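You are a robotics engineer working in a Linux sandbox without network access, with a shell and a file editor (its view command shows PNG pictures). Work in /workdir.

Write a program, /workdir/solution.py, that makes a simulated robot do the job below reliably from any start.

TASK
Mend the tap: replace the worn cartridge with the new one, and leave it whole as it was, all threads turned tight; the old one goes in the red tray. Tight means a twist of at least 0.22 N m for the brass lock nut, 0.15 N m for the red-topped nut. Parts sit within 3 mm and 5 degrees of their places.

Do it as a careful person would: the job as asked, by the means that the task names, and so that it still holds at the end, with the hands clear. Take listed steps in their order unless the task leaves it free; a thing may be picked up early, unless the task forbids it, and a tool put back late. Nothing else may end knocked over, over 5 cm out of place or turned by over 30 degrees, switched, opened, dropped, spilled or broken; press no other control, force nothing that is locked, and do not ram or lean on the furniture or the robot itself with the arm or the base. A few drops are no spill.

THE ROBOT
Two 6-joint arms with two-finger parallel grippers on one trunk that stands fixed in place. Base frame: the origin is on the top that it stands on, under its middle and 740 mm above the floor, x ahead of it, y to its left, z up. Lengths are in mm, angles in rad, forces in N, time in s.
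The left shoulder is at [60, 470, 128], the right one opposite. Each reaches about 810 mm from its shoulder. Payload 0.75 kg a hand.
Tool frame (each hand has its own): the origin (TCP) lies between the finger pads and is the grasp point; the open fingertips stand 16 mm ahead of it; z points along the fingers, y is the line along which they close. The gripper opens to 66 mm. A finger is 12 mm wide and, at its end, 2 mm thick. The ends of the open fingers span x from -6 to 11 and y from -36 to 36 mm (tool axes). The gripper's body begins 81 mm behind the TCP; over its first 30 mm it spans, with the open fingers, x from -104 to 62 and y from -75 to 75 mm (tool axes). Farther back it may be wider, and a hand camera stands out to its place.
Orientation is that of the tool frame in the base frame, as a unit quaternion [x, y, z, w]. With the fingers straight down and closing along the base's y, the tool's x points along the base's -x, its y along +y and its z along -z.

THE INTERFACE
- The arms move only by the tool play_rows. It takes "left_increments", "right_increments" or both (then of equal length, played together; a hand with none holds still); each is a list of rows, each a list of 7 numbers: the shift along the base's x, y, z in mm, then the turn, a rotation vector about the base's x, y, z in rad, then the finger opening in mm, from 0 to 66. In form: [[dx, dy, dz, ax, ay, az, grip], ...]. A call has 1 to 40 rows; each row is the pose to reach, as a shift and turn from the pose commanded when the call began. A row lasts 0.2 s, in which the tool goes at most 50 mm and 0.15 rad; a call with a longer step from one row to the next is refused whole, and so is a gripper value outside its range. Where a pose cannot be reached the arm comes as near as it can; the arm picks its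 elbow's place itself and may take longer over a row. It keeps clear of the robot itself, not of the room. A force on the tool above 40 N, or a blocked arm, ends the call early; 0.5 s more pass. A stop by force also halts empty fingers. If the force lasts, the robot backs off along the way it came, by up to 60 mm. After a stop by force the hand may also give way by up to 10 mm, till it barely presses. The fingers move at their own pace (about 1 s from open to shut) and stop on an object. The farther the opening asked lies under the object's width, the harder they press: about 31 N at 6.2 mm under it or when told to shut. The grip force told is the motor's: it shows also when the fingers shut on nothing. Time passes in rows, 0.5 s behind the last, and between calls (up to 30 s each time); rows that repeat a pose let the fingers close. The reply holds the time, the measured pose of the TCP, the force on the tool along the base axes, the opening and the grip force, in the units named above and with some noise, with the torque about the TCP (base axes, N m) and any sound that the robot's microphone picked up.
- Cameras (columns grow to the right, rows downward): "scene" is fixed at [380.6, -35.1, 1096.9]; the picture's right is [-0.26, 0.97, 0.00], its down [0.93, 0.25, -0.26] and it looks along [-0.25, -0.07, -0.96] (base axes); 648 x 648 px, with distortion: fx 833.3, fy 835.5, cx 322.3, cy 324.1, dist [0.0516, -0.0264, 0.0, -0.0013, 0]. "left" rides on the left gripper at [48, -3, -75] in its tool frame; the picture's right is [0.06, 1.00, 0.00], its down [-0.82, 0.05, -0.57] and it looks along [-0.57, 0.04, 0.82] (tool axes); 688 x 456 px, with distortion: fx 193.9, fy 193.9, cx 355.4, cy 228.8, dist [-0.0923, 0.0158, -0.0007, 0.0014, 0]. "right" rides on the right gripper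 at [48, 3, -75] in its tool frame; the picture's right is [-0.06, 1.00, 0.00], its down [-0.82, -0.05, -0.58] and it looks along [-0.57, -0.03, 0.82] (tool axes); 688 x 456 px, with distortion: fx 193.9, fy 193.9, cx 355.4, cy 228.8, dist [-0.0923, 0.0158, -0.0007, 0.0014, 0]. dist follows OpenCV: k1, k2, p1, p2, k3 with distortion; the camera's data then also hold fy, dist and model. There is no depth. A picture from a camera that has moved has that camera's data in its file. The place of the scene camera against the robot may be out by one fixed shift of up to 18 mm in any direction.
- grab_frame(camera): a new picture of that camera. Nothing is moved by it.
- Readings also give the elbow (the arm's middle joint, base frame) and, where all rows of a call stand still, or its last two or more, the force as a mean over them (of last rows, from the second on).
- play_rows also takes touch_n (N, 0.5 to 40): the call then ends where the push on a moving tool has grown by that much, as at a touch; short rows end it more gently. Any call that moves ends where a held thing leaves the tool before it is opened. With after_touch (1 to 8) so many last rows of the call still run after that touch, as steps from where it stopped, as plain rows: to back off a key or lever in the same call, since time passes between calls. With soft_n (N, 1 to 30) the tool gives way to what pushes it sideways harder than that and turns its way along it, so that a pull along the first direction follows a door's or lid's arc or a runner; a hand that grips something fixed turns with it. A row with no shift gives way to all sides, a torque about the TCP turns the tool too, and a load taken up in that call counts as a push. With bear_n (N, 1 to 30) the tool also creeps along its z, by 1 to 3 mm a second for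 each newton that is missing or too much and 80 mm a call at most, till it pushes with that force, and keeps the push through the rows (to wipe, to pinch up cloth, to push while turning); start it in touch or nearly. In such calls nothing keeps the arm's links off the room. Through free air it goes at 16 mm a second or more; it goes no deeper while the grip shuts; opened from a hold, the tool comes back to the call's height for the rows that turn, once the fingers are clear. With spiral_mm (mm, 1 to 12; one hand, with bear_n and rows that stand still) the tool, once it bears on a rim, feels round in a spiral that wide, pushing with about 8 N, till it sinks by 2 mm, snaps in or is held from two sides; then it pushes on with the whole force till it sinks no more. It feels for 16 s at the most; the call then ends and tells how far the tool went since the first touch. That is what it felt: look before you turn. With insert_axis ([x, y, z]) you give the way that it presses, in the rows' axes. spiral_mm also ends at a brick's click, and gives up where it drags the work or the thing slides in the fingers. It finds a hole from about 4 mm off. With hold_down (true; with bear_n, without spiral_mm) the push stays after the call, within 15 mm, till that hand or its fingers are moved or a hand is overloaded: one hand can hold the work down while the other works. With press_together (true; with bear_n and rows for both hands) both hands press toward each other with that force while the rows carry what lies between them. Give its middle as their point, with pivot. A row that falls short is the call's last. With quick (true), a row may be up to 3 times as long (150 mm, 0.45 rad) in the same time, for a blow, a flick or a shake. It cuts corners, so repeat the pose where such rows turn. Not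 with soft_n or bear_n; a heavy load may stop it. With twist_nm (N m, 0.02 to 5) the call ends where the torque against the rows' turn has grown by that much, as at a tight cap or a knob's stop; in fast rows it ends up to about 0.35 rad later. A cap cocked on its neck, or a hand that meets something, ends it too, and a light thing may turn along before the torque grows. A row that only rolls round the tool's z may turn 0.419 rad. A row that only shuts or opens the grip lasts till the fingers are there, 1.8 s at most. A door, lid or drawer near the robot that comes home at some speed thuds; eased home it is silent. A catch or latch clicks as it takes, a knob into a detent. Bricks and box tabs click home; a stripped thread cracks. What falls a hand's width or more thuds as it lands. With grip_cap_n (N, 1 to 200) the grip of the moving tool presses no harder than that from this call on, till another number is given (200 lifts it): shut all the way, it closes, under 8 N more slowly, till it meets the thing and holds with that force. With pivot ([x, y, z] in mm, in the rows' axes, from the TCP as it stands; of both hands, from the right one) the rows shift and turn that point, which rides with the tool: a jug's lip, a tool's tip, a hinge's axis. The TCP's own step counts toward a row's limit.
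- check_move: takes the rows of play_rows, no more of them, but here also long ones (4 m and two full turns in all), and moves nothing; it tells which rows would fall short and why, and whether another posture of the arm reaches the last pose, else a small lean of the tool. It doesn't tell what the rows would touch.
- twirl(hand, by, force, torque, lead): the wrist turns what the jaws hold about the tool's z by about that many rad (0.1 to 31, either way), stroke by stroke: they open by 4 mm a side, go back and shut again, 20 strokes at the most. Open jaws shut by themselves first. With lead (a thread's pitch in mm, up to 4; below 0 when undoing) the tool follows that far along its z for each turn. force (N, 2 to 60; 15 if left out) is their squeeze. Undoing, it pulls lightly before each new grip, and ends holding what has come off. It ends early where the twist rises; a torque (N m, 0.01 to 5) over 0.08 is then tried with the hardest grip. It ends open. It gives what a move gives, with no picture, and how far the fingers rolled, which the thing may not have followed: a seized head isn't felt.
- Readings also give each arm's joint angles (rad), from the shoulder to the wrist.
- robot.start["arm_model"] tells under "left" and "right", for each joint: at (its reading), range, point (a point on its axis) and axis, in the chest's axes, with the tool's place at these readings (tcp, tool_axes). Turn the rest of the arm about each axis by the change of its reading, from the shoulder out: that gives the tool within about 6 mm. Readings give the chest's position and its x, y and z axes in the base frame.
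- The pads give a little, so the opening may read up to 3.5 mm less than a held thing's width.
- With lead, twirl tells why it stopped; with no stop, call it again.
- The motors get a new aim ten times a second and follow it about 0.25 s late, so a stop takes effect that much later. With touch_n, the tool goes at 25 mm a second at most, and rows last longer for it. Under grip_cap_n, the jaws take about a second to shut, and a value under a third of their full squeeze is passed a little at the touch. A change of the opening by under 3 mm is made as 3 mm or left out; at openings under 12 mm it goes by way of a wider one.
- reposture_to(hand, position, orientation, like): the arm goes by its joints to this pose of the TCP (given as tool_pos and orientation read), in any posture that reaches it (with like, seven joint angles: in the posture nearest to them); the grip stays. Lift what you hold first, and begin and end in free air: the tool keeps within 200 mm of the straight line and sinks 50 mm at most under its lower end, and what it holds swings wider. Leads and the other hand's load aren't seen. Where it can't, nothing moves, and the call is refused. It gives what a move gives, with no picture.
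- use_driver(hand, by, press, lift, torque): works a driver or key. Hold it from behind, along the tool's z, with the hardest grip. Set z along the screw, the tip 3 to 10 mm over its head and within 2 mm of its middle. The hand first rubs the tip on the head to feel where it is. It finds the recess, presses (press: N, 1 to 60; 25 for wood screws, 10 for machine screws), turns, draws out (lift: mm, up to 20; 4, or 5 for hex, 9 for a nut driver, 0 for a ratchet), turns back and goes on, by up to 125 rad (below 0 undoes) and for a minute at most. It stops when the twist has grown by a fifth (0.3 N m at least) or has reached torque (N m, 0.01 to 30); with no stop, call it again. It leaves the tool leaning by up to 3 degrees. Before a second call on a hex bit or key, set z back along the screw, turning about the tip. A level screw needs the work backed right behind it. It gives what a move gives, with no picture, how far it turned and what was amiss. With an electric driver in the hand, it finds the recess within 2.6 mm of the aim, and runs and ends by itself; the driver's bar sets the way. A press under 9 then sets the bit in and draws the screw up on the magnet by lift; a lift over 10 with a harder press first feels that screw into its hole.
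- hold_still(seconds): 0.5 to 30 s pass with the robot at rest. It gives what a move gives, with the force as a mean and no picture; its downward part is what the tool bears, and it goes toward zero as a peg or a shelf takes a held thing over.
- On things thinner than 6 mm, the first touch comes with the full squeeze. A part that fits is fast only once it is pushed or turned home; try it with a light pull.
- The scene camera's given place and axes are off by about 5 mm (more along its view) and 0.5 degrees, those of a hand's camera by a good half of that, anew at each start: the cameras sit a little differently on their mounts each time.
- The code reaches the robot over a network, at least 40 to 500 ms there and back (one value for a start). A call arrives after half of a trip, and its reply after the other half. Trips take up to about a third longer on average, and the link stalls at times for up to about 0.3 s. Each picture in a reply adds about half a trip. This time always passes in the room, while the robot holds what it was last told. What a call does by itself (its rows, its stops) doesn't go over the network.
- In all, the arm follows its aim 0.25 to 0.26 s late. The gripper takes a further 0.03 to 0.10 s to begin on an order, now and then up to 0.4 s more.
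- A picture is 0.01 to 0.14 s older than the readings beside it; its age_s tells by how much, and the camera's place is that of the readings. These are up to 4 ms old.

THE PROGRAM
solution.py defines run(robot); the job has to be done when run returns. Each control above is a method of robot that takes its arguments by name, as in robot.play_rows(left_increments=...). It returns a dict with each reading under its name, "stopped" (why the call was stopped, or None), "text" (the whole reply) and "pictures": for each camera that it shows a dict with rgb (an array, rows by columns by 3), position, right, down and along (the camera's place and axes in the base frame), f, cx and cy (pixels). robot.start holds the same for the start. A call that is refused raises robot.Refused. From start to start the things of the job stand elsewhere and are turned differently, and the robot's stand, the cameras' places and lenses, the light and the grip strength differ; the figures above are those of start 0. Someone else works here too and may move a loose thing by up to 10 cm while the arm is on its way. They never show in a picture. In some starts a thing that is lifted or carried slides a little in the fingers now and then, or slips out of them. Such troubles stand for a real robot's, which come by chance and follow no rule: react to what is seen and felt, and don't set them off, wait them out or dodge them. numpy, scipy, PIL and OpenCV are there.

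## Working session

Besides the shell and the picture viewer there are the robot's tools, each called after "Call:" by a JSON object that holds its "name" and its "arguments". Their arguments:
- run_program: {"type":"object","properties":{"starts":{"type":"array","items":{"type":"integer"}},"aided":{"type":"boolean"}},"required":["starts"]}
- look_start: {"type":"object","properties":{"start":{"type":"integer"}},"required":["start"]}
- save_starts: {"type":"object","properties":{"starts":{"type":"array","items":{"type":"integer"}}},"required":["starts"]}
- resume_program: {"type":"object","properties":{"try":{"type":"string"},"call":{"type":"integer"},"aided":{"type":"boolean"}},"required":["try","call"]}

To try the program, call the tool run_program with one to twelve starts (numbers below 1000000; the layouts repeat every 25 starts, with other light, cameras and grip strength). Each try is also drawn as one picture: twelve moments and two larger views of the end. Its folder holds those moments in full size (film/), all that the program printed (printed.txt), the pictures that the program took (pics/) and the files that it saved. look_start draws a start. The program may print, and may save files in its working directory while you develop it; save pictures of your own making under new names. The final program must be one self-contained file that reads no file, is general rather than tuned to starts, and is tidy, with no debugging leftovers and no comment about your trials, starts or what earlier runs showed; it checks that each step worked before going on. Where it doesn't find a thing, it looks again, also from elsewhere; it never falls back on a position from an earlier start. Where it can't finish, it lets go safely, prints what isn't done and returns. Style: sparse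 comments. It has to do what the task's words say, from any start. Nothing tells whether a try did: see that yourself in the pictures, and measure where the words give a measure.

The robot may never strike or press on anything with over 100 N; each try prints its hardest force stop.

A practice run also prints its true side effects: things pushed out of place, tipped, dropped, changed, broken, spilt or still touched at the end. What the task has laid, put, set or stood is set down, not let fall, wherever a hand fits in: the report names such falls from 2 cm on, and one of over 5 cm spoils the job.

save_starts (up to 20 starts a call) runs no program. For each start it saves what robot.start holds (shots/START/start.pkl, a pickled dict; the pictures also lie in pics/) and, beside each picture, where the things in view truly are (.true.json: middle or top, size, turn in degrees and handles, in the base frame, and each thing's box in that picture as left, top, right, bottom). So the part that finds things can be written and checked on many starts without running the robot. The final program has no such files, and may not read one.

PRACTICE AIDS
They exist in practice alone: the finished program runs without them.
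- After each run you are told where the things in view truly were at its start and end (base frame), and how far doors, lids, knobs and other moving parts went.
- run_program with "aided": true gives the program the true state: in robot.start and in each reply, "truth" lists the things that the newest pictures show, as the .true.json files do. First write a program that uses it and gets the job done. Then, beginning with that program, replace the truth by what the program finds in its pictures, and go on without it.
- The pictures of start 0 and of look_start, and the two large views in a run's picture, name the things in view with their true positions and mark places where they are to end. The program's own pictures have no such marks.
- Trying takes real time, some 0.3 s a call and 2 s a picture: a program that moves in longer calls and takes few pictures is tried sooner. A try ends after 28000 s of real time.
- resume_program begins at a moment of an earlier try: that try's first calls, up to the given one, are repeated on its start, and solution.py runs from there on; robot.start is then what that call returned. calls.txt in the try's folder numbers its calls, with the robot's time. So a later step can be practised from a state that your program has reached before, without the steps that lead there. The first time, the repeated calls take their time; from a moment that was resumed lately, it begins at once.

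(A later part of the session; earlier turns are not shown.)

```bash
cd /workdir; cat dev/p4_arm.py dev/p5_parts.py
```

```text
def sag(q):
    """How far gravity pulls the joints past their command."""
    forearm = np.sin(q[1] + q[2])
    return np.array([0, 0.009 * forearm + 0.012 * np.sin(q[1] + 0.2), 0.011 * forearm, 0, 0, 0])


class Arm:
    """One arm, worked in the tap's frame (origin on the table under its axis).

    cal holds the tap's place and turn, the joints' reading errors and the camera's mounting error.
    """

    JOINTS = [0, 1, 3, 4, 5, 6]
    SPREAD = np.r_[30, 30, 8, 0.1, 0.005, [0.035] * 5, 3, 3, 3, [0.005] * 3]

    def __init__(self, robot, hand):
        self.robot, self.hand = robot, hand
        self.limits = np.array(robot.start['arm_model'][hand]['range'])[self.JOINTS].T
        self.expect(np.zeros(3), 0.0)
        self.read(robot.start)
        self.aim = self.felt_aim()
        self.grip = 66.0
        self.holds, self.gap, self.view = None, 0.0, None
        self.trim = 1.0
        s = SIDE[hand]
        self.mount = np.array([47.6, 2.9 * s, -75.1]), Rot.from_matrix(
            [[-0.06 * s, -0.8168, -0.5738], [0.9982, -0.0493 * s, -0.0343 * s], [0, -0.5749, 0.8182]]).as_matrix()

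    def expect(self, place, turn):
        """Begins a calibration from a guess of the tap's place and turn in the base frame."""
        self.prior = np.r_[place, turn, np.zeros(12)]
        self.cal = self.prior.copy()
        self.sightings = []

    def joints_at(self, p, R, guess):
        q = ik(self.hand, p, R, guess[5])
        return guess if q is None or abs(q - guess).max() > 0.1 else q

    def read(self, reply):
        h = self.hand
        told = np.array(reply[h + '_joint angles'])[self.JOINTS]
        self.q = self.joints_at(np.array(reply[h + '_tool_pos']), Rot.from_quat(reply[h + '_orientation']).as_matrix(), told)
        self.opening = reply[h + '_opening']
        self.force = np.array(reply.get(h + '_mean force', reply[h + '_ft_force']))
        self.torque = np.array(reply[h + '_ft_torque'])
        self.reply = reply

    def tool(self, q=None, cal=None):
        cal = self.cal if cal is None else cal
        p, R = fk(self.hand, (self.q if q is None else q) + cal[4:10])
        back = rz(-cal[3])
        return back @ (p - cal[:3]), back @ R

    def place(self):
        return self.tool()[0]

    def ahead(self):
        """The yaw at which the hand faces the way the robot does."""
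        return -self.cal[3]

    def yaw(self, R=None):
        R = self.tool()[1] if R is None else R
        return self.ahead() + wrap(heading(R) - self.ahead())

    def eye(self, cal=None):
        cal = self.cal if cal is None else cal
        return self.mount[0] + cal[10:13], rotm(cal[13:]) @ self.mount[1]

    def camera(self, q, cal=None):
        (p, R), (e, E) = self.tool(q, cal), self.eye(cal)
        return p + R @ e, R @ E

    def from_base(self, p):
        return (np.asarray(p, float) - self.cal[:3]) @ rz(self.cal[3])

    def to_base(self, p):
        return rz(self.cal[3]) @ p + self.cal[:3]

    def solve(self, p, R):
        q = ik(self.hand, self.to_base(p), rz(self.cal[3]) @ R)
        return None if q is None else q - self.cal[4:10]

    def can_take(self, p, R):
        q = self.solve(p, R)
        return q is not None and q[4] > 0.45 and bool(np.all((q > self.limits[0] + 0.12) & (q < self.limits[1] - 0.12)))

    def ceiling(self, p):
        """The greatest height that the downward hand reaches over p."""
        out, foot = self.from_base(shoulder(self.hand)), p[:2]
        spare = WRIST_REACH ** 2 - ((foot - out[:2]) ** 2).sum()
        return out[2] - TOOL_LENGTH + np.sqrt(max(spare, 0))

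    def within_reach(self, p):
        """p, or the nearest place at its height that the downward hand reaches."""
        out = self.from_base(shoulder(self.hand))
        most = np.sqrt((WRIST_REACH - 1) ** 2 - (p[2] + TOOL_LENGTH - out[2]) ** 2)
        away = (p - out)[:2]
        return np.r_[out[:2] + away * min(1, most / np.linalg.norm(away)), p[2]]

    def felt_aim(self):
        """The joints' command as the motors' effort shows it."""
        _, _, axes, points = chain(self.hand, self.q)
        effort = np.r_[np.cross(axes[:3], points[3] - points[:3]) @ self.force / 1000, axes[3:] @ self.torque]
        return self.q - sag(self.q) - effort / STIFFNESS

    def led(self, path):
        """Commands for a path of joint angles, each ahead by the lag that friction will cause."""
        lead = np.clip(self.aim + sag(self.q) - self.q, *LAG)
        last, aims = self.q.copy(), []
        for q in path:
            moves = abs(q - last) > 4e-4
            lead = np.where(moves, np.where(q > last, LAG[1], LAG[0]), lead)
            last = np.where(moves, q, last)
            aims.append(q - sag(q) + lead)
        return aims

    def send(self, aims, grip=None, rest=2, free=False, **options):
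        """Plays joint commands. In free air the motors' effort corrects the running account of the command."""
        self.grip = self.grip if grip is None else grip
        p0, R0 = fk(self.hand, self.aim)
        poses = [fk(self.hand, aim) for aim in aims + aims[-1:] * rest]
        rows = [[float(v) for v in (*(p - p0), *rotv(R @ R0.T), self.grip)] for p, R in poses]
        try:
            self.read(self.robot.play_rows(**{self.hand + '_increments': rows}, **options))
        except self.robot.Refused as why:
            self.aim = self.felt_aim()
            raise Mishap('a move of the %s arm was refused: %s' % (self.hand, why))
        trust = 1.0 if self.reply['stopped'] or 'out of reach' in self.reply['text'] else 0.5 * free
        self.aim = aims[-1] + trust * (self.felt_aim() - aims[-1])
        if self.holds and self.opening < self.gap - 4:
            slipped, self.holds = self.holds, None
            raise Slipped('the %s slipped in the fingers' % slipped.name)
        return self.reply['stopped']

    def play(self, path, grip=None, rest=2, **options):
        return self.send(self.led(path), grip, rest, **options)

    def fingers(self, grip):
        self.send([self.aim], grip, rest=1)

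    def slack(self):
        """Takes the load off the joints where they stand."""
        self.send([self.q - sag(self.q) + LAG.mean(0)], rest=1)

    def release(self, grip):
        self.slack()
        self.holds = None
        self.fingers(min(max(grip, self.opening + 8), 66))

    def roll(self, by, **options):
        """Turns the hand about its axis, anticlockwise as seen from above."""
        by *= -SIDE[self.hand]
        n = int(np.ceil(abs(by) / 0.38))
        start = np.r_[self.aim[:5], self.q[5] + LAG[int(by > 0), 5]]
        return self.send([start + np.r_[0, 0, 0, 0, 0, by * (k + 1) / n] for k in range(n)], rest=1, **options)

    def bear(self, q, force):
        """Presses straight down with this force from the posture q."""
        effort = -force * jacobian(self.hand, q)[2] / 1000
        aim = q - sag(q) + effort / STIFFNESS + np.where(abs(effort) > 0.3, np.where(effort > 0, LAG[1], LAG[0]), 0)
        self.send([(self.aim + aim) / 2, aim])

    def line(self, p, R, speed, ease=True):
        p0, R0 = self.tool()
        swing = self.yaw(R) - self.yaw()
        lean = rotv(R @ (rz(swing) @ R0).T)
        n = max(np.linalg.norm(p - p0) / (0.2 * speed), (abs(swing) + np.linalg.norm(lean)) / 0.125) * (1.5 if ease else 1)
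        t = np.linspace(0, 1, int(n) + 2)[1:]
        path = [self.solve(p0 + (p - p0) * s, rotm(lean * s) @ rz(swing * s) @ R0) for s in (t * t * (3 - 2 * t) if ease else t)]
        if any(q is None for q in path):
            raise Trouble('a pose is out of reach of the %s arm' % self.hand)
        return path

    def move(self, p, R=None, speed=170.0, grip=None, tol=None, free=True):
        """Straight move; with tol, nudges until the tool is that near."""
        p, R = np.asarray(p, float), self.tool()[1] if R is None else R
        path = self.line(p, R, speed)
        for k in range(0, len(path), 36):
            if self.play(path[k:k + 36], grip, free=free):
                raise Mishap('the %s arm was stopped: %s' % (self.hand, self.reply['stopped']))
        if np.linalg.norm(self.place() - p) > 18:
            raise Mishap('the %s arm fell short of its aim' % self.hand)
        if tol:
            self.settle(p, R, tol)

    def settle(self, p, R, tol):
        goal = self.solve(p, R)
        for _ in range(3):
            now, Rn = self.tool()
            if np.linalg.norm((now - p) * [1, 1, 0.7]) < tol and np.linalg.norm(rotv(Rn @ R.T)) < 0.015 * tol:
                break
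            self.play([self.q + (goal - self.q) * 0.5, goal], free=True)

    def lower(self, p, R, step, steer=True):
        """Goes down to p in steps; False if something holds the tool back. Steering trims the hand's drift to the shoulder."""
        top = self.place()[2]
        out = (p - self.from_base(shoulder(self.hand)))[:2]
        out /= np.linalg.norm(out)
        for z in np.linspace(top, p[2], int(np.ceil(max(top - p[2] - 1, 0) / step)) + 1)[1:]:
            self.play(self.line(np.r_[p[:2] + self.trim * out, z], R, 30, ease=False), rest=1)
            lag = self.place()[2] - z
            if self.reply['stopped'] or lag > 6 or self.force[2] > (6.5 if lag > 3 else 12.5):
                return False
            self.trim = np.clip(self.trim + 0.35 * steer * (p - self.place())[:2] @ out, -2.5, 3.5)
        return True

    def look(self):
        view = View(self.robot.grab_frame(camera=self.hand)['pictures'][self.hand])
        R = view.pose[1] @ self.mount[1].T
        view.q = self.joints_at(view.pose[0] - R @ self.mount[0], R, self.q)
        view.opening = self.opening
        view.pose = self.camera(view.q)
        self.view = view
        return view

    def misfit(self, cal):
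        out = [(cal - self.prior) / self.SPREAD]
        for view, of_fingers, P, uv, n in self.sightings:
            pose = self.eye(cal) if of_fingers else self.camera(view.q, cal)
            out.append(((view.project(P, pose) - uv) * n).sum(1) / (0.6 if of_fingers else 0.4))
        return np.concatenate(out)

    def refit(self):
        self.cal = least_squares(self.misfit, self.cal, loss='soft_l1', x_scale=self.SPREAD, max_nfev=15).x

    def sight_fingers(self, view):
        """Adds the fingertips in a picture to the calibration."""
        P, T, finger = finger_outline(view.opening)
        uv = view.project(P, self.eye())
        t = view.project(P + 0.05 * T, self.eye()) - uv
        n = np.c_[-t[:, 1], t[:, 0]] * finger[:, None]
        n /= np.linalg.norm(n, axis=1)[:, None]
        dark = -view.rgb.mean(2)
        for s in (1, -1):
            uv[finger == s] += best_shift(view, uv[finger == s], n[finger == s], 22, dark)
        found, uv = find_edges(view, uv, n, 3, finger_step)
        self.sightings.append((view, True, P[found], uv[found], n[found]))
        self.refit()

    def sight_tap(self, view):
        """Adds the plate's outline and the red nut's rim in a picture to the calibration; False if they don't fit."""
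        outlines = [(plate_outline(), plate_step, view.rgb[..., 0]), (ring(*RED_RIM), red_step, view.rgb[..., 0] - view.rgb[..., 1])]
        known, before = len(self.sightings), self.cal
        for search, reach in ((25, 6), (6, 4), (0, 2)):
            del self.sightings[known:]
            for (P, out), step, signal in outlines:
                uv, n = normals(view, self.camera(view.q), P, out)
                if search:
                    uv += best_shift(view, uv, n, search, signal)
                found, uv = find_edges(view, uv, n, reach, step)
                self.sightings.append((view, False, P[found], uv[found], n[found]))
            self.refit()
        view.pose = self.camera(view.q)
        if sum((abs(((view.project(P) - uv) * n).sum(1)) < 0.7).sum() for _, _, P, uv, n in self.sightings[known:]) > 35:
            return True
        del self.sightings[known:]
        self.cal = before
        return False


class Thread:
    """run: the turn from the first bite to the seat; stiffness: N m a rad once seated; tight and aim: twists."""

    def __init__(self, run, rise, stiffness, tight, aim):
        self.run, self.rise, self.stiffness, self.tight, self.aim = run, rise, stiffness, tight, aim


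class Rest:
    """A way for a part to rest, with its top leaning by tilt towards x.

    The origin is on the ground under the point, along up the axis, where a leaning hand grips it; widths bound that grip.
    To turn the part towards upright, the hand goes from the first tilt of stroke to the second.
    """

    def __init__(self, part, tilt, marks=None, ground='ground', along=None, widths=None, stroke=(0.66, -0.82)):
        self.tilt, self.stroke = tilt, stroke
        level = tilt in (0, np.pi)
        self.period = part.period if level else 2 * np.pi
        self.R = ry(tilt) @ rz(0 if level else (part.period or 0) / 2)
        self.along = along or min(19, part.hang - 10, part.shape.height - 12 if tilt == np.pi else 99)
        self.widths = widths or ((part.shape.height - 1 if tilt == np.pi / 2 else part.width) - 2.6, part.width + 2.6)
        body = part.shape.elements[:, :3] @ self.R.T - self.along * self.R[:, 2]
        self.height, self.top = -body[:, 2].min(), np.ptp(body[:, 2])
        self.foot = self.height * UP - self.along * self.R[:, 2]
        self.radius = np.linalg.norm(body[:, :2], axis=1).max()
        out = ring(1, 0, 12)[1]
        rim = body[(body @ out.T).argmax(0)] * [1, 1, 0] + 9 * out
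        self.marks = [(colour, P @ self.R.T + self.foot) for colour, P in marks or part.marks] + [(ground, rim)]

    def pose(self, at, turn):
        return at + rz(turn) @ self.foot, rz(turn) @ self.R


class Part:
    """A part of the tap, and where it was last seen or left.

    seat is the height of its foot on the tap and entry that at which it begins to engage;
    hang is the TCP's height over its foot in a grip, and width the fingers' gap on it.
    While it is held, a hand tilted by lean sets it down in its rest, with its top pointing swing from the hand's yaw.
    missed holds the orientations in which the hand has failed to take it.
    """

    def __init__(self, name, shape, marks, seat, entry, hang, width, thread=None, period=None):
        self.name, self.shape, self.marks = name, shape, marks
        self.seat, self.entry, self.hang, self.width, self.thread, self.period = seat, entry, hang, width, thread, period
        self.clear = STEM_TOP if seat + shape.height != STEM_TOP else entry
        self.upright = self.rest = Rest(self, 0)
        self.toppled = [Rest(self, np.pi / 2), Rest(self, np.pi)]
        self.radius = self.upright.radius
        self.at, self.turn = seat * UP, 0.0
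        self.axis, self.home_turn = np.zeros(3), 0.0
        self.on_tap = True
        self.held, self.lean, self.swing = None, 0.0, 0.0
        self.missed = []

    @property
    def opening(self):
        return min(self.rest.widths[1] + 13.4, 66)

    def body(self):
        """Points of the held part, in the frame of the upright hand at yaw 0."""
        return self.shape.elements[:, :3] @ self.held[1].T + self.held[0]

    def hanging(self):
        return -self.body()[:, 2].min()

    def ready(self):
        """Whether it is held as the tap needs it."""
        return self.rest is self.upright and not self.lean

    def column(self):
        return [*self.at[:2], self.rest.radius, self.at[2] + self.rest.top]


def tap_parts():
    """The red nut, handle, dome, lock nut, worn cartridge and new cartridge."""
    def band(radius, z):
        return ring(radius, z, 12)[0]

    stem = ('brass', np.array([[0, 0, z] for z in (42, 46, 56, 68, 80.0)]))
    cartridge = Shape([(0, 0), (15.75, 0), (15.9, 29.5), (10.65, 29.51), (10.65, 38.5), (6.65, 38.51), (6.65, 48.7),
                       (3.78, 48.71), (3.78, 88), (0, 88)])
    cross = Shape([(4.35, 8), (4.35, 0), (10.8, 0), (16.4, 6), (17.6, 23.2), (14.2, 28), (4.35, 28), (4.35, 20)], (1, 2, 4, 5, 6),
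                  (17, [(4, 17.5), (4.001, 21.5), (5.8, 25.2), (5.8, 27.9), (4, 28.8), (0, 29.1)]))
    cap = Shape([(4, 8), (4, 0), (12, 0), (12, 12.9), (8, 15.5), (0, 16.5)], (1, 3))
    bell = Shape([(12.2, 37.5), (12.3, 37.5), (24.5, 32), (25.5, 0), (28, 0), (28.2, 18), (26.5, 36.7), (23.3, 39.2),
                  (12.25, 41.8), (12.25, 37.5)], (1, 3, 6, 8))
    sleeve = Shape([(11.9, 26), (12, 26), (20.5, 26), (20.5, 0), (23.5, 0), (23.5, 28.9), (11.95, 28.9), (11.95, 26)], (1, 3, 5, 6))
    red = Part('red-topped nut', cap, [('red', band(8, 14.5))], 152, STEM_TOP, 21.8, 23.5, Thread(18.9, 2.4, 0.74, 0.15, 0.22))
    handle = Part('cross handle', cross, [('other', band(10, 28)), ('brass', ring(25, 18, 4)[0])],
                  124, STEM_TOP, 27.5, 33.1, period=np.pi / 2)
    dome = Part('dome cover', bell, [('brass', np.vstack([band(23, 38), band(24, 8)])), ('other', band(25, 36))], 79, 111, 29.4, 55.2)
    lock = Part('lock nut', sleeve, [('brass', band(20, 29))], 81, 93, 28, 46.5, Thread(19.1, 4.4, 2.6, 0.22, 0.36))
    worn = Part('worn cartridge', cartridge, [('brass', band(11, 20)), stem], 76, 92, 39, 30.5)
    new = Part('new cartridge', cartridge, [('blue', band(11, 15)), stem], 76, 92, 39, 30.5)

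    red.upright = red.rest = Rest(red, 0, ground='pale')
    red.toppled = [Rest(red, np.pi / 2, [('brass', band(7, 6)), ('red', np.array([[-4, y, 15] for y in (-5, 0, 5)]))]),
                   Rest(red, np.pi, [('brass', band(8, 1))])]
    handle.toppled = [Rest(handle, 0.82, widths=(30, 44), stroke=(0.66, -0.16)),
                      Rest(handle, np.pi, along=9, widths=(27, 44), stroke=(1.0, -0.92))]
    for part in worn, new:
        part.toppled = [Rest(part, np.pi / 2, along=64, widths=(4.5, 14))]
    return red, handle, dome, lock, worn, new


def clearance(p, yaw, opening, columns, load=None, tilt=0.0):
    """The least gap between the hand at p and upright columns (x, y, radius, top)."""
    half = opening / 2
    slabs = [[-12, 12, half + 12, -20], [-15, 15, half + 23, -2], [-18, 18, half + 35, 18], [-24, 24, 76, 40], [-65, -40, 12, 65],
             [-32, 32, 76, 72], [0, 115, 27, 81], [-32, 32, 76, 110], [-32, 32, 45, 150], [-32, 32, 45, 200]]
    if load:
        low, high = load.body().min(0), load.body().max(0)
        slabs.append([low[0], high[0], high[1], low[2]])
    back, front, side, level = np.array(slabs, float).T[:, :, None]
    c, s = np.cos(tilt), np.sin(tilt)
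    back, front, bottom = c * back + s * level, c * front + s * level, c * level - np.maximum(s * back, s * front)
    x, y = ((columns[:, :2] - p[:2]) @ rz(yaw)[:2, :2]).T
    beside = np.hypot(np.maximum(0, np.maximum(back - x, x - front)), np.maximum(0, abs(y) - side)) - columns[:, 2]
    return np.maximum(beside, p[2] + bottom - columns[:, 3]).min()
```

```bash
cd /workdir; cat dev/p6_bench.py
```

```text
class Bench:
    """What is known of the table top, and how the hands get about on it."""

    def __init__(self, robot):
        self.robot = robot
        self.arms = [Arm(robot, hand) for hand in SIDE]
        self.main, self.busy = self.arms[0], None
        self.parts = tap_parts()
        self.red, self.handle, self.dome, self.lock, self.worn, self.new = self.parts
        self.new.on_tap, self.new.at = False, None
        self.tray = None
        self.cells = lattice(np.zeros(3), 480, CELL)
        self.bare = np.zeros(self.cells.shape[:2], bool)

    def columns(self, arm, but=None):
        """Everything that stands on the table, as (x, y, radius, top)."""
        robot = [(0, 0, 50, 45), (0, 0, 42, 110)] + [(-0.27 * rise, 0, 20, 160 + rise) for rise in range(0, 300, 50)]
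        robot += [(*shoulder(hand)[:2], *size) for hand in SIDE for size in ((115, 25), (80, 230))]
        out = [[*np.mean([a.from_base((x, y, 0))[:2] for a in self.arms], 0), radius, top] for x, y, radius, top in robot]
        out += [[0, 0, 22, 92], [0, 76, 14, 6], [0, -76, 14, 6]] + [[x, 0, 12, 62] for x in range(30, 120, 17)]
        out += [[x, y, 36, 14] for x, y, _ in corners(22, 37, 0)]
        out += [part.column() for part in self.parts if part.at is not None and part is not but and part is not arm.holds]
        out += [] if self.tray is None else [[*(self.tray + p)[:2], 17, 30] for p in ring(76, 0, 20)[0]]
        return np.array(out, float)

    def yaws(self, arm, p, opening, options=None, but=None):
        """Yaws for the hand at p and its clearance at each, -inf out of reach; things right under it don't count."""
        columns = self.columns(arm, but)
        columns = columns[np.linalg.norm(columns[:, :2] - p[:2], axis=1) > 35]
        options = arm.ahead() + np.arange(-21, 22) / 10 if options is None else np.asarray(options)
        able = [abs(yaw - arm.ahead()) < 2.15 and arm.can_take(p, down(yaw)) for yaw in options]
        return options, np.where(able, [clearance(p, yaw, opening, columns) for yaw in options], -np.inf)

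    def best_yaw(self, arm, p, opening, wish=None, options=None, but=None):
        options, gaps = self.yaws(arm, p, opening, options, but)
        if gaps.max() == -np.inf:
            raise Trouble('a place is out of reach of the %s arm' % arm.hand)
        return options[np.argmax(np.minimum(gaps, 22) - 5 * abs(options - (arm.ahead() if wish is None else wish)))]

    def way_in(self, arm, p, yaw, tilt):
        """The places, high up and a step back, by which a leaning hand comes to p."""
        back = p - 70 * down(yaw, tilt)[:, 2]
        return np.r_[back[:2], min(190, arm.ceiling(back))], back

    def leeway(self, arm, part, spot, yaw, tilt):
        """The clearance of a hand that leans to grip the part at spot, and of its way in; -inf out of reach."""
        p = spot + part.rest.height * UP - down(yaw, tilt) @ PIVOT
        high, back = self.way_in(arm, p, yaw, tilt)
        poses = (p, tilt), (back, tilt), (high, tilt), (high, tilt / 2), (high, 0)
        if high[2] < 125 or abs(yaw - arm.ahead()) > 3 or not all(arm.can_take(q, down(yaw, t)) for q, t in poses):
            return -np.inf
        columns = self.columns(arm, part)
        return min(clearance(q, yaw, part.opening, columns[columns[:, 3] > spot[2] + 2], tilt=t) for q, t in poses)

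    def landing(self, arm, part, spot):
        """The clearance and the best yaw for setting the held part down at spot; a toppled one must be fit to be turned there."""
        if part.ready():
            p = spot + part.hang * UP
            gap = self.yaws(arm, p, part.opening, but=part)[1].max()
            return gap, self.best_yaw(arm, p, part.opening) if gap > 0 else None
        found = []
        for yaw in arm.ahead() + np.arange(-11, 12) / 4:
            gap = self.leeway(arm, part, spot, yaw, part.lean)
            for slip in (-0.2, 0.2) if part.rest.tilt and gap > 0 else ():
                gap = min(gap, self.leeway(arm, part, spot, arm.ahead() + wrap(yaw + part.swing + slip - arm.ahead()), part.rest.stroke[0]))
            found.append((gap, yaw))
        return max(found, key=lambda f: min(f[0], 25) - 3 * abs(f[1] - arm.ahead()))

    def arc(self, arm, p, opening):
        """The range of yaw through which the hand can turn at p."""
        options, gaps = self.yaws(arm, p, opening)
        for room in (18, 14, 10, 7):
            runs, _ = ndi.label(gaps >= min(room, gaps.max() - 10))
            free = options[runs == np.bincount(runs)[1:].argmax() + 1]
            if np.ptp(free) > 1.45:
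                break
        middle = np.clip(arm.ahead(), min(free[0] + 1.6, free.mean()), max(free[-1] - 1.6, free.mean()))
        return max(free[0], middle - 1.6), min(free[-1], middle + 1.6)

    def travel(self, arm, p, yaw, grip=None):
        """Up, across by a clear way and down to p."""
        if self.busy not in (None, arm):
            self.park(self.busy)
        self.busy = arm
        start, first, columns = arm.place(), arm.yaw(), self.columns(arm)
        low = max(start[2], p[2], 102 + (arm.holds.hanging() if arm.holds else 20))
        home = arm.from_base(shoulder(arm.hand)) - (start + p) / 2
        detours = [0 * UP, rz(arm.ahead()) @ [90, 0, 0]] + [home * [far, far, 0] / np.linalg.norm(home) for far in (90, 180)]
        best = -np.inf, None
        for detour in detours:
            for level in np.arange(low, max(low + 1, 250), 15):
                way = [start, (start + p) / 2 + detour, p] if detour.any() else [start, p]
                way = np.array([[*w[:2], min(level, arm.ceiling(w))] for w in way])
                along = np.linspace(0, len(way) - 1, 25)
                path = np.array([np.interp(along, range(len(way)), c) for c in way.T]).T
                gap = min(clearance(w, a, 66, columns, arm.holds) for w, a in zip(path, np.linspace(first, yaw, 25)))
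                if min(gap, 9) > best[0] + 0.5:
                    best = min(gap, 9), way
        way = best[1]
        if way[0][2] > start[2] + 2:
            arm.move(way[0], down(first))
        for w, a in zip(way[1:], np.linspace(first, yaw, len(way))[1:]):
            arm.move(w, down(a), grip=grip)
        if way[-1][2] > p[2] + 2:
            arm.move(p, down(yaw))

    def approach(self, arm, p, yaw, tilt, grip=None):
        """Brings the hand to p; a leaning one comes in along its own axis."""
        if not tilt:
            return self.travel(arm, p, yaw, grip)
        high, back = self.way_in(arm, p, yaw, tilt)
        self.travel(arm, high, yaw, grip)
        for place in high, back, p:
            arm.move(place, down(yaw, tilt), 120)

    def rise(self, arm):
        """Draws the hand back and up, and sets it upright."""
        p, R = arm.tool()
        if R[2, 2] > -0.97 and p[2] < 70:
            arm.move(p - 70 * R[:, 2], speed=100)
            p = arm.place()
        high = np.r_[p[:2], max(p[2], min(195, arm.ceiling(p)))]
        arm.move(high, speed=100)
        if R[2, 2] > -0.97:
            arm.move(high, down(arm.yaw()))

    def park(self, arm):
        self.busy = None
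        self.travel(arm, arm.from_base(shoulder(arm.hand) + [240, 30 * SIDE[arm.hand], 130]), arm.ahead())
        self.busy = None

    def look_from(self, arm, p, yaw, grip=None):
        p = arm.within_reach(p)
        self.travel(arm, p, self.best_yaw(arm, p, 66, yaw), grip)
        return arm.look()

    def find_tap(self):
        """A rough place and turn of the tap in the base frame, with the arms out of the way."""
        for arm in self.arms:
            arm.move(shoulder(arm.hand) + [240, 30 * SIDE[arm.hand], 170], down(0))
        middle = np.array([100.0, 0, 0])
        found = spot_tap(View(self.robot.grab_frame(camera='scene')['pictures']['scene']), middle, 400, [RED_MARK])
        for arm, x, y in [(arm, x, y) for arm in self.arms for x, y in ((150, 60), (150, 200), (280, 120))]:
            if not found:
                arm.move([x, -y * SIDE[arm.hand], 290], down(0))
                found = spot_tap(arm.look(), middle, 400)
                arm.move(shoulder(arm.hand) + [240, 30 * SIDE[arm.hand], 170], down(0))
        if not found:
            raise Trouble('the tap was not found')
        return found

    def calibrate(self, arm):
        """Measures the arm against the tap from several sides; returns the pictures."""
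        side, views = SIDE[arm.hand], []

        def vantage(forward, outward, z, yaw):
            p = rz(arm.ahead()) @ [forward, -side * outward, z]
            return self.look_from(arm, p, arm.ahead() + side * yaw, 66)

        for pose in ((40, 60, 270, 0), (40, 30, 250, 0.5), (80, 110, 260, 0), (20, 0, 240, 0)):
            view = vantage(*pose)
            found = spot_tap(view, np.zeros(3), 140)
            if found:
                arm.expect(arm.to_base(found[0]) * [1, 1, 0], wrap(arm.cal[3] + found[1]))
                arm.sight_fingers(view)
                if arm.sight_tap(view):
                    views.append(view)
                    break
        else:
            raise Trouble('the %s hand did not find the tap' % arm.hand)
        poses = [(-10, 180, 230, 0.2), (130, 160, 220, 0), (70, 0, 230, 0), (0, 0, 212, 1.4), (0, 0, 202, -0.9)]
        for pose in poses if arm.ceiling(np.zeros(3)) > 210 else poses[:-1]:
            views.append(vantage(*pose))
            arm.sight_fingers(views[-1])
            arm.sight_tap(views[-1])
        if len(arm.sightings) < len(views) + 2 * 3:
            raise Trouble('the %s hand saw too little of the tap' % arm.hand)
        for view in views:
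            view.pose = arm.camera(view.q)
        return views

    def survey(self):
        place, turn = self.find_tap()
        for arm in self.arms:
            arm.expect(place, turn)
        views = [view for arm in sorted(self.arms, key=lambda arm: arm.ceiling(np.zeros(3))) for view in self.calibrate(arm)]
        for view in views:
            self.bare |= view.shows('table', self.cells)
        turns = [self.handle.turn for view in views[-3:] if self.see_on_tap(view, self.handle, self.handle.seat)]
        self.handle.home_turn = np.median(turns or [0.0])
        self.see_tray(views)
        self.see(views, self.new)
        if self.tray is None:
            self.search(self.see_tray, 'red tray')
        self.main = max(self.arms, key=lambda arm: (
            min(arm.ceiling(np.zeros(3)), 250), np.linalg.norm(arm.from_base(shoulder(arm.hand)) - self.tray)))

    def see_tray(self, views):
        found = [widest(ndi.binary_fill_holes(view.shows('red', self.cells + 15 * UP)), self.cells) for view in views]
        found = [(middle, radius) for middle, radius in found if 45 < radius < 110]
        if found:
            self.tray = max(found, key=lambda f: -abs(f[1] - 75))[0] + 4 * UP
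        return bool(found)

    def grounded(self, P):
        """These places, at the height of the table, the plate or the tray's floor."""
        on_plate = (abs(P[..., :2]) < PLATE[:2]).all(-1)
        in_tray = self.tray is not None and np.linalg.norm((P - self.tray)[..., :2], axis=-1) < 72
        return P * [1, 1, 0] + np.where(on_plate, PLATE[2], 4.0 * in_tray)[..., None] * UP

    def hidden(self, part, p, eye):
        """Whether the tap or another part stands at p or between p and the eye."""
        columns = np.array([[0, 0, 22, 92]] + [other.column() for other in self.parts if other is not part and other.at is not None])
        ray = np.linspace(p, eye, 40)[:, None]
        return ((np.linalg.norm(ray[..., :2] - columns[:, :2], axis=2) < columns[:, 2]) & (ray[..., 2] < columns[:, 3])).any()

    def sightings(self, view, part, rest, places):
        """Where the part may lie in this way, as (score, place, turn)."""
        spread = [4, 4, 0.3, 1e-3, 1e-3, 0.15 if rest.period else 1e-3]
        shifts = lattice(0 * UP, part.radius / 2, 1.2).reshape(-1, 3)
        for near, _, _ in guesses(view, rest.marks, places, rest.period):
            if self.main.to_base(near)[0] < BACKDROP or self.hidden(part, near + rest.height * UP, view.pose[0]):
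                continue
            tries = [(*align(view, part.shape, *rest.pose(near, turn), shifts), turn) for turn in turns_in(rest.period)]
            for _, shift, turn in sorted(tries, key=lambda t: -t[0])[:3]:
                p, R, share = fit_shape(view, part.shape, *rest.pose(self.grounded(near + shift), turn), spread, (5, 3, 2, 1.5))
                turn = heading(R @ rest.R.T)
                at = p - rz(turn) @ rest.foot
                yield share * likeness(view, rest.marks, at[None], rz(turn))[0] ** 0.5, at, turn

    def see(self, views, part, middle=np.zeros(3), half=450):
        """Looks for a part on the table round middle, and notes where it is and how it rests; a near tie goes to what was known."""
        places, best = self.grounded(lattice(middle, half, 1.5 if half < 50 else 4)), (0.42,)
        for view, rest in product(views, [part.upright] + part.toppled):
            for score, at, turn in self.sightings(view, part, rest, places):
                swing = wrap(turn - part.turn, rest.period) if rest.period else 0
                score *= 1.06 if rest is part.rest and abs(swing) < 0.8 else 1
                if score > best[0]:
                    best = score, at, rest, part.turn + swing
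        log('   see', part.name, '%.2f' % best[0], *([best[1].round(1), 'tilt %.2f turn %.2f' % (best[2].tilt, best[3])] if best[1:] else []))
        if best[1:]:
            (part.at, part.rest, part.turn), part.on_tap = best[1:], False
        return bool(best[1:])

    def see_on_tap(self, view, part, highest):
        """Looks for a part on the tap's axis, from its seat up to this height, and notes where it is."""
        spread = [1.2, 1.2, 2, 1e-3, 1e-3, 0.1 if part.period else 1e-3]
        fits = [fit_shape(view, part.shape, part.axis + z * UP, rz(turn), spread)
                for z in np.arange(part.seat, max(highest, part.seat) + 1, 4) for turn in turns_in(part.period)]
        likes = [likeness(view, part.marks, p[None], R)[0] for p, R, _ in fits]
        like, (p, R, share) = max(zip(likes, fits), key=lambda f: f[1][2] * min(f[0], 0.7) ** 0.5 * (1 - 0.015 * abs(f[1][0][2] - part.seat)))
        log('   on tap', part.name, p.round(1), 'yaw %.2f share %.2f like %.2f' % (heading(R), share, like))
        if share * like ** 0.5 < 0.39:
            return False
        part.at, part.rest, part.turn, part.on_tap = p, part.upright, heading(R), True
        return True

    def see_cocked(self, view, part):
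        """Looks for a cartridge that leans in the tap's mouth, and notes how it rests there."""
        fits = [fit_shape(view, part.shape, rz(turn) @ [7 - 16 * tilt, 0, 79 + 13 * tilt], rz(turn) @ ry(tilt), [2, 2, 2, 0.1, 0.1, 1e-3])
                for tilt in (0.25, 0.45, 0.65, 0.85) for turn in turns_in(2 * np.pi)]
        scores = [share * likeness(view, part.marks, p[None], R)[0] ** 0.5 for p, R, share in fits]
        p, R, _ = fits[np.argmax(scores)]
        log('   cocked', part.name, p.round(1), R[:, 2].round(2), '%.2f' % max(scores))
        if max(scores) < 0.36:
            return False
        part.rest, part.turn = Rest(part, np.arccos(R[2, 2])), np.arctan2(R[1, 2], R[0, 2])
        part.at = p - rz(part.turn) @ part.rest.foot
        return True

    def search(self, spot, name):
        """Looks round with both hands until spot finds the thing in a picture."""
        for arm in sorted(self.arms, key=lambda arm: arm is not self.busy):
            side = SIDE[arm.hand]
            for x, y, yaw in ((170, 170, 0), (60, 190, 0.4), (260, 60, 0), (250, 280, 0), (-20, 260, 0), (200, 0, 1.2)):
                p = arm.from_base([x, -side * y, 220])
                if spot([self.look_from(arm, p, arm.ahead() + side * yaw, None if arm.holds else 66)]):
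                    return
            if arm.holds:
                break
        raise Trouble('the %s was not found' % name)

    def free_spot(self, part, arms):
        """Bare table near the tap that all these arms reach, with room for the hand.

        The strip that both arms reach is spared for passing parts from one to the other.
        """
        room = ndi.distance_transform_edt(self.bare)[::2, ::2].ravel() * CELL
        cells = self.cells[::2, ::2].reshape(-1, 3)
        columns = self.columns(arms[0], part)
        gap = (np.linalg.norm(cells[:, None, :2] - columns[:, :2], axis=2) - columns[:, 2]).min(1)
        far = {arm: np.linalg.norm((cells - arm.from_base(shoulder(arm.hand)))[:, :2], axis=1) for arm in self.arms}
        cost = np.linalg.norm(cells, axis=1) + 4 * np.maximum(70 - room, 0) + 4 * np.maximum(70 - gap, 0) + np.maximum(cells[:, 0], 0)
        cost += 2 * sum(np.clip(610 - far[arm], 0, 60) for arm in self.arms if arm not in arms)
        reached = np.all([(far[arm] > 220) & (far[arm] < 545) for arm in arms], 0)
        for margin in (18, 8):
            fit = np.flatnonzero(reached & (np.minimum(room + 6, gap) > part.radius + margin))
            for k in fit[np.argsort(cost[fit])][:150]:
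                if all(self.landing(arm, part, cells[k])[0] > margin for arm in arms):
                    return cells[k]
        raise Trouble('no room on the table for the %s' % part.name)
```

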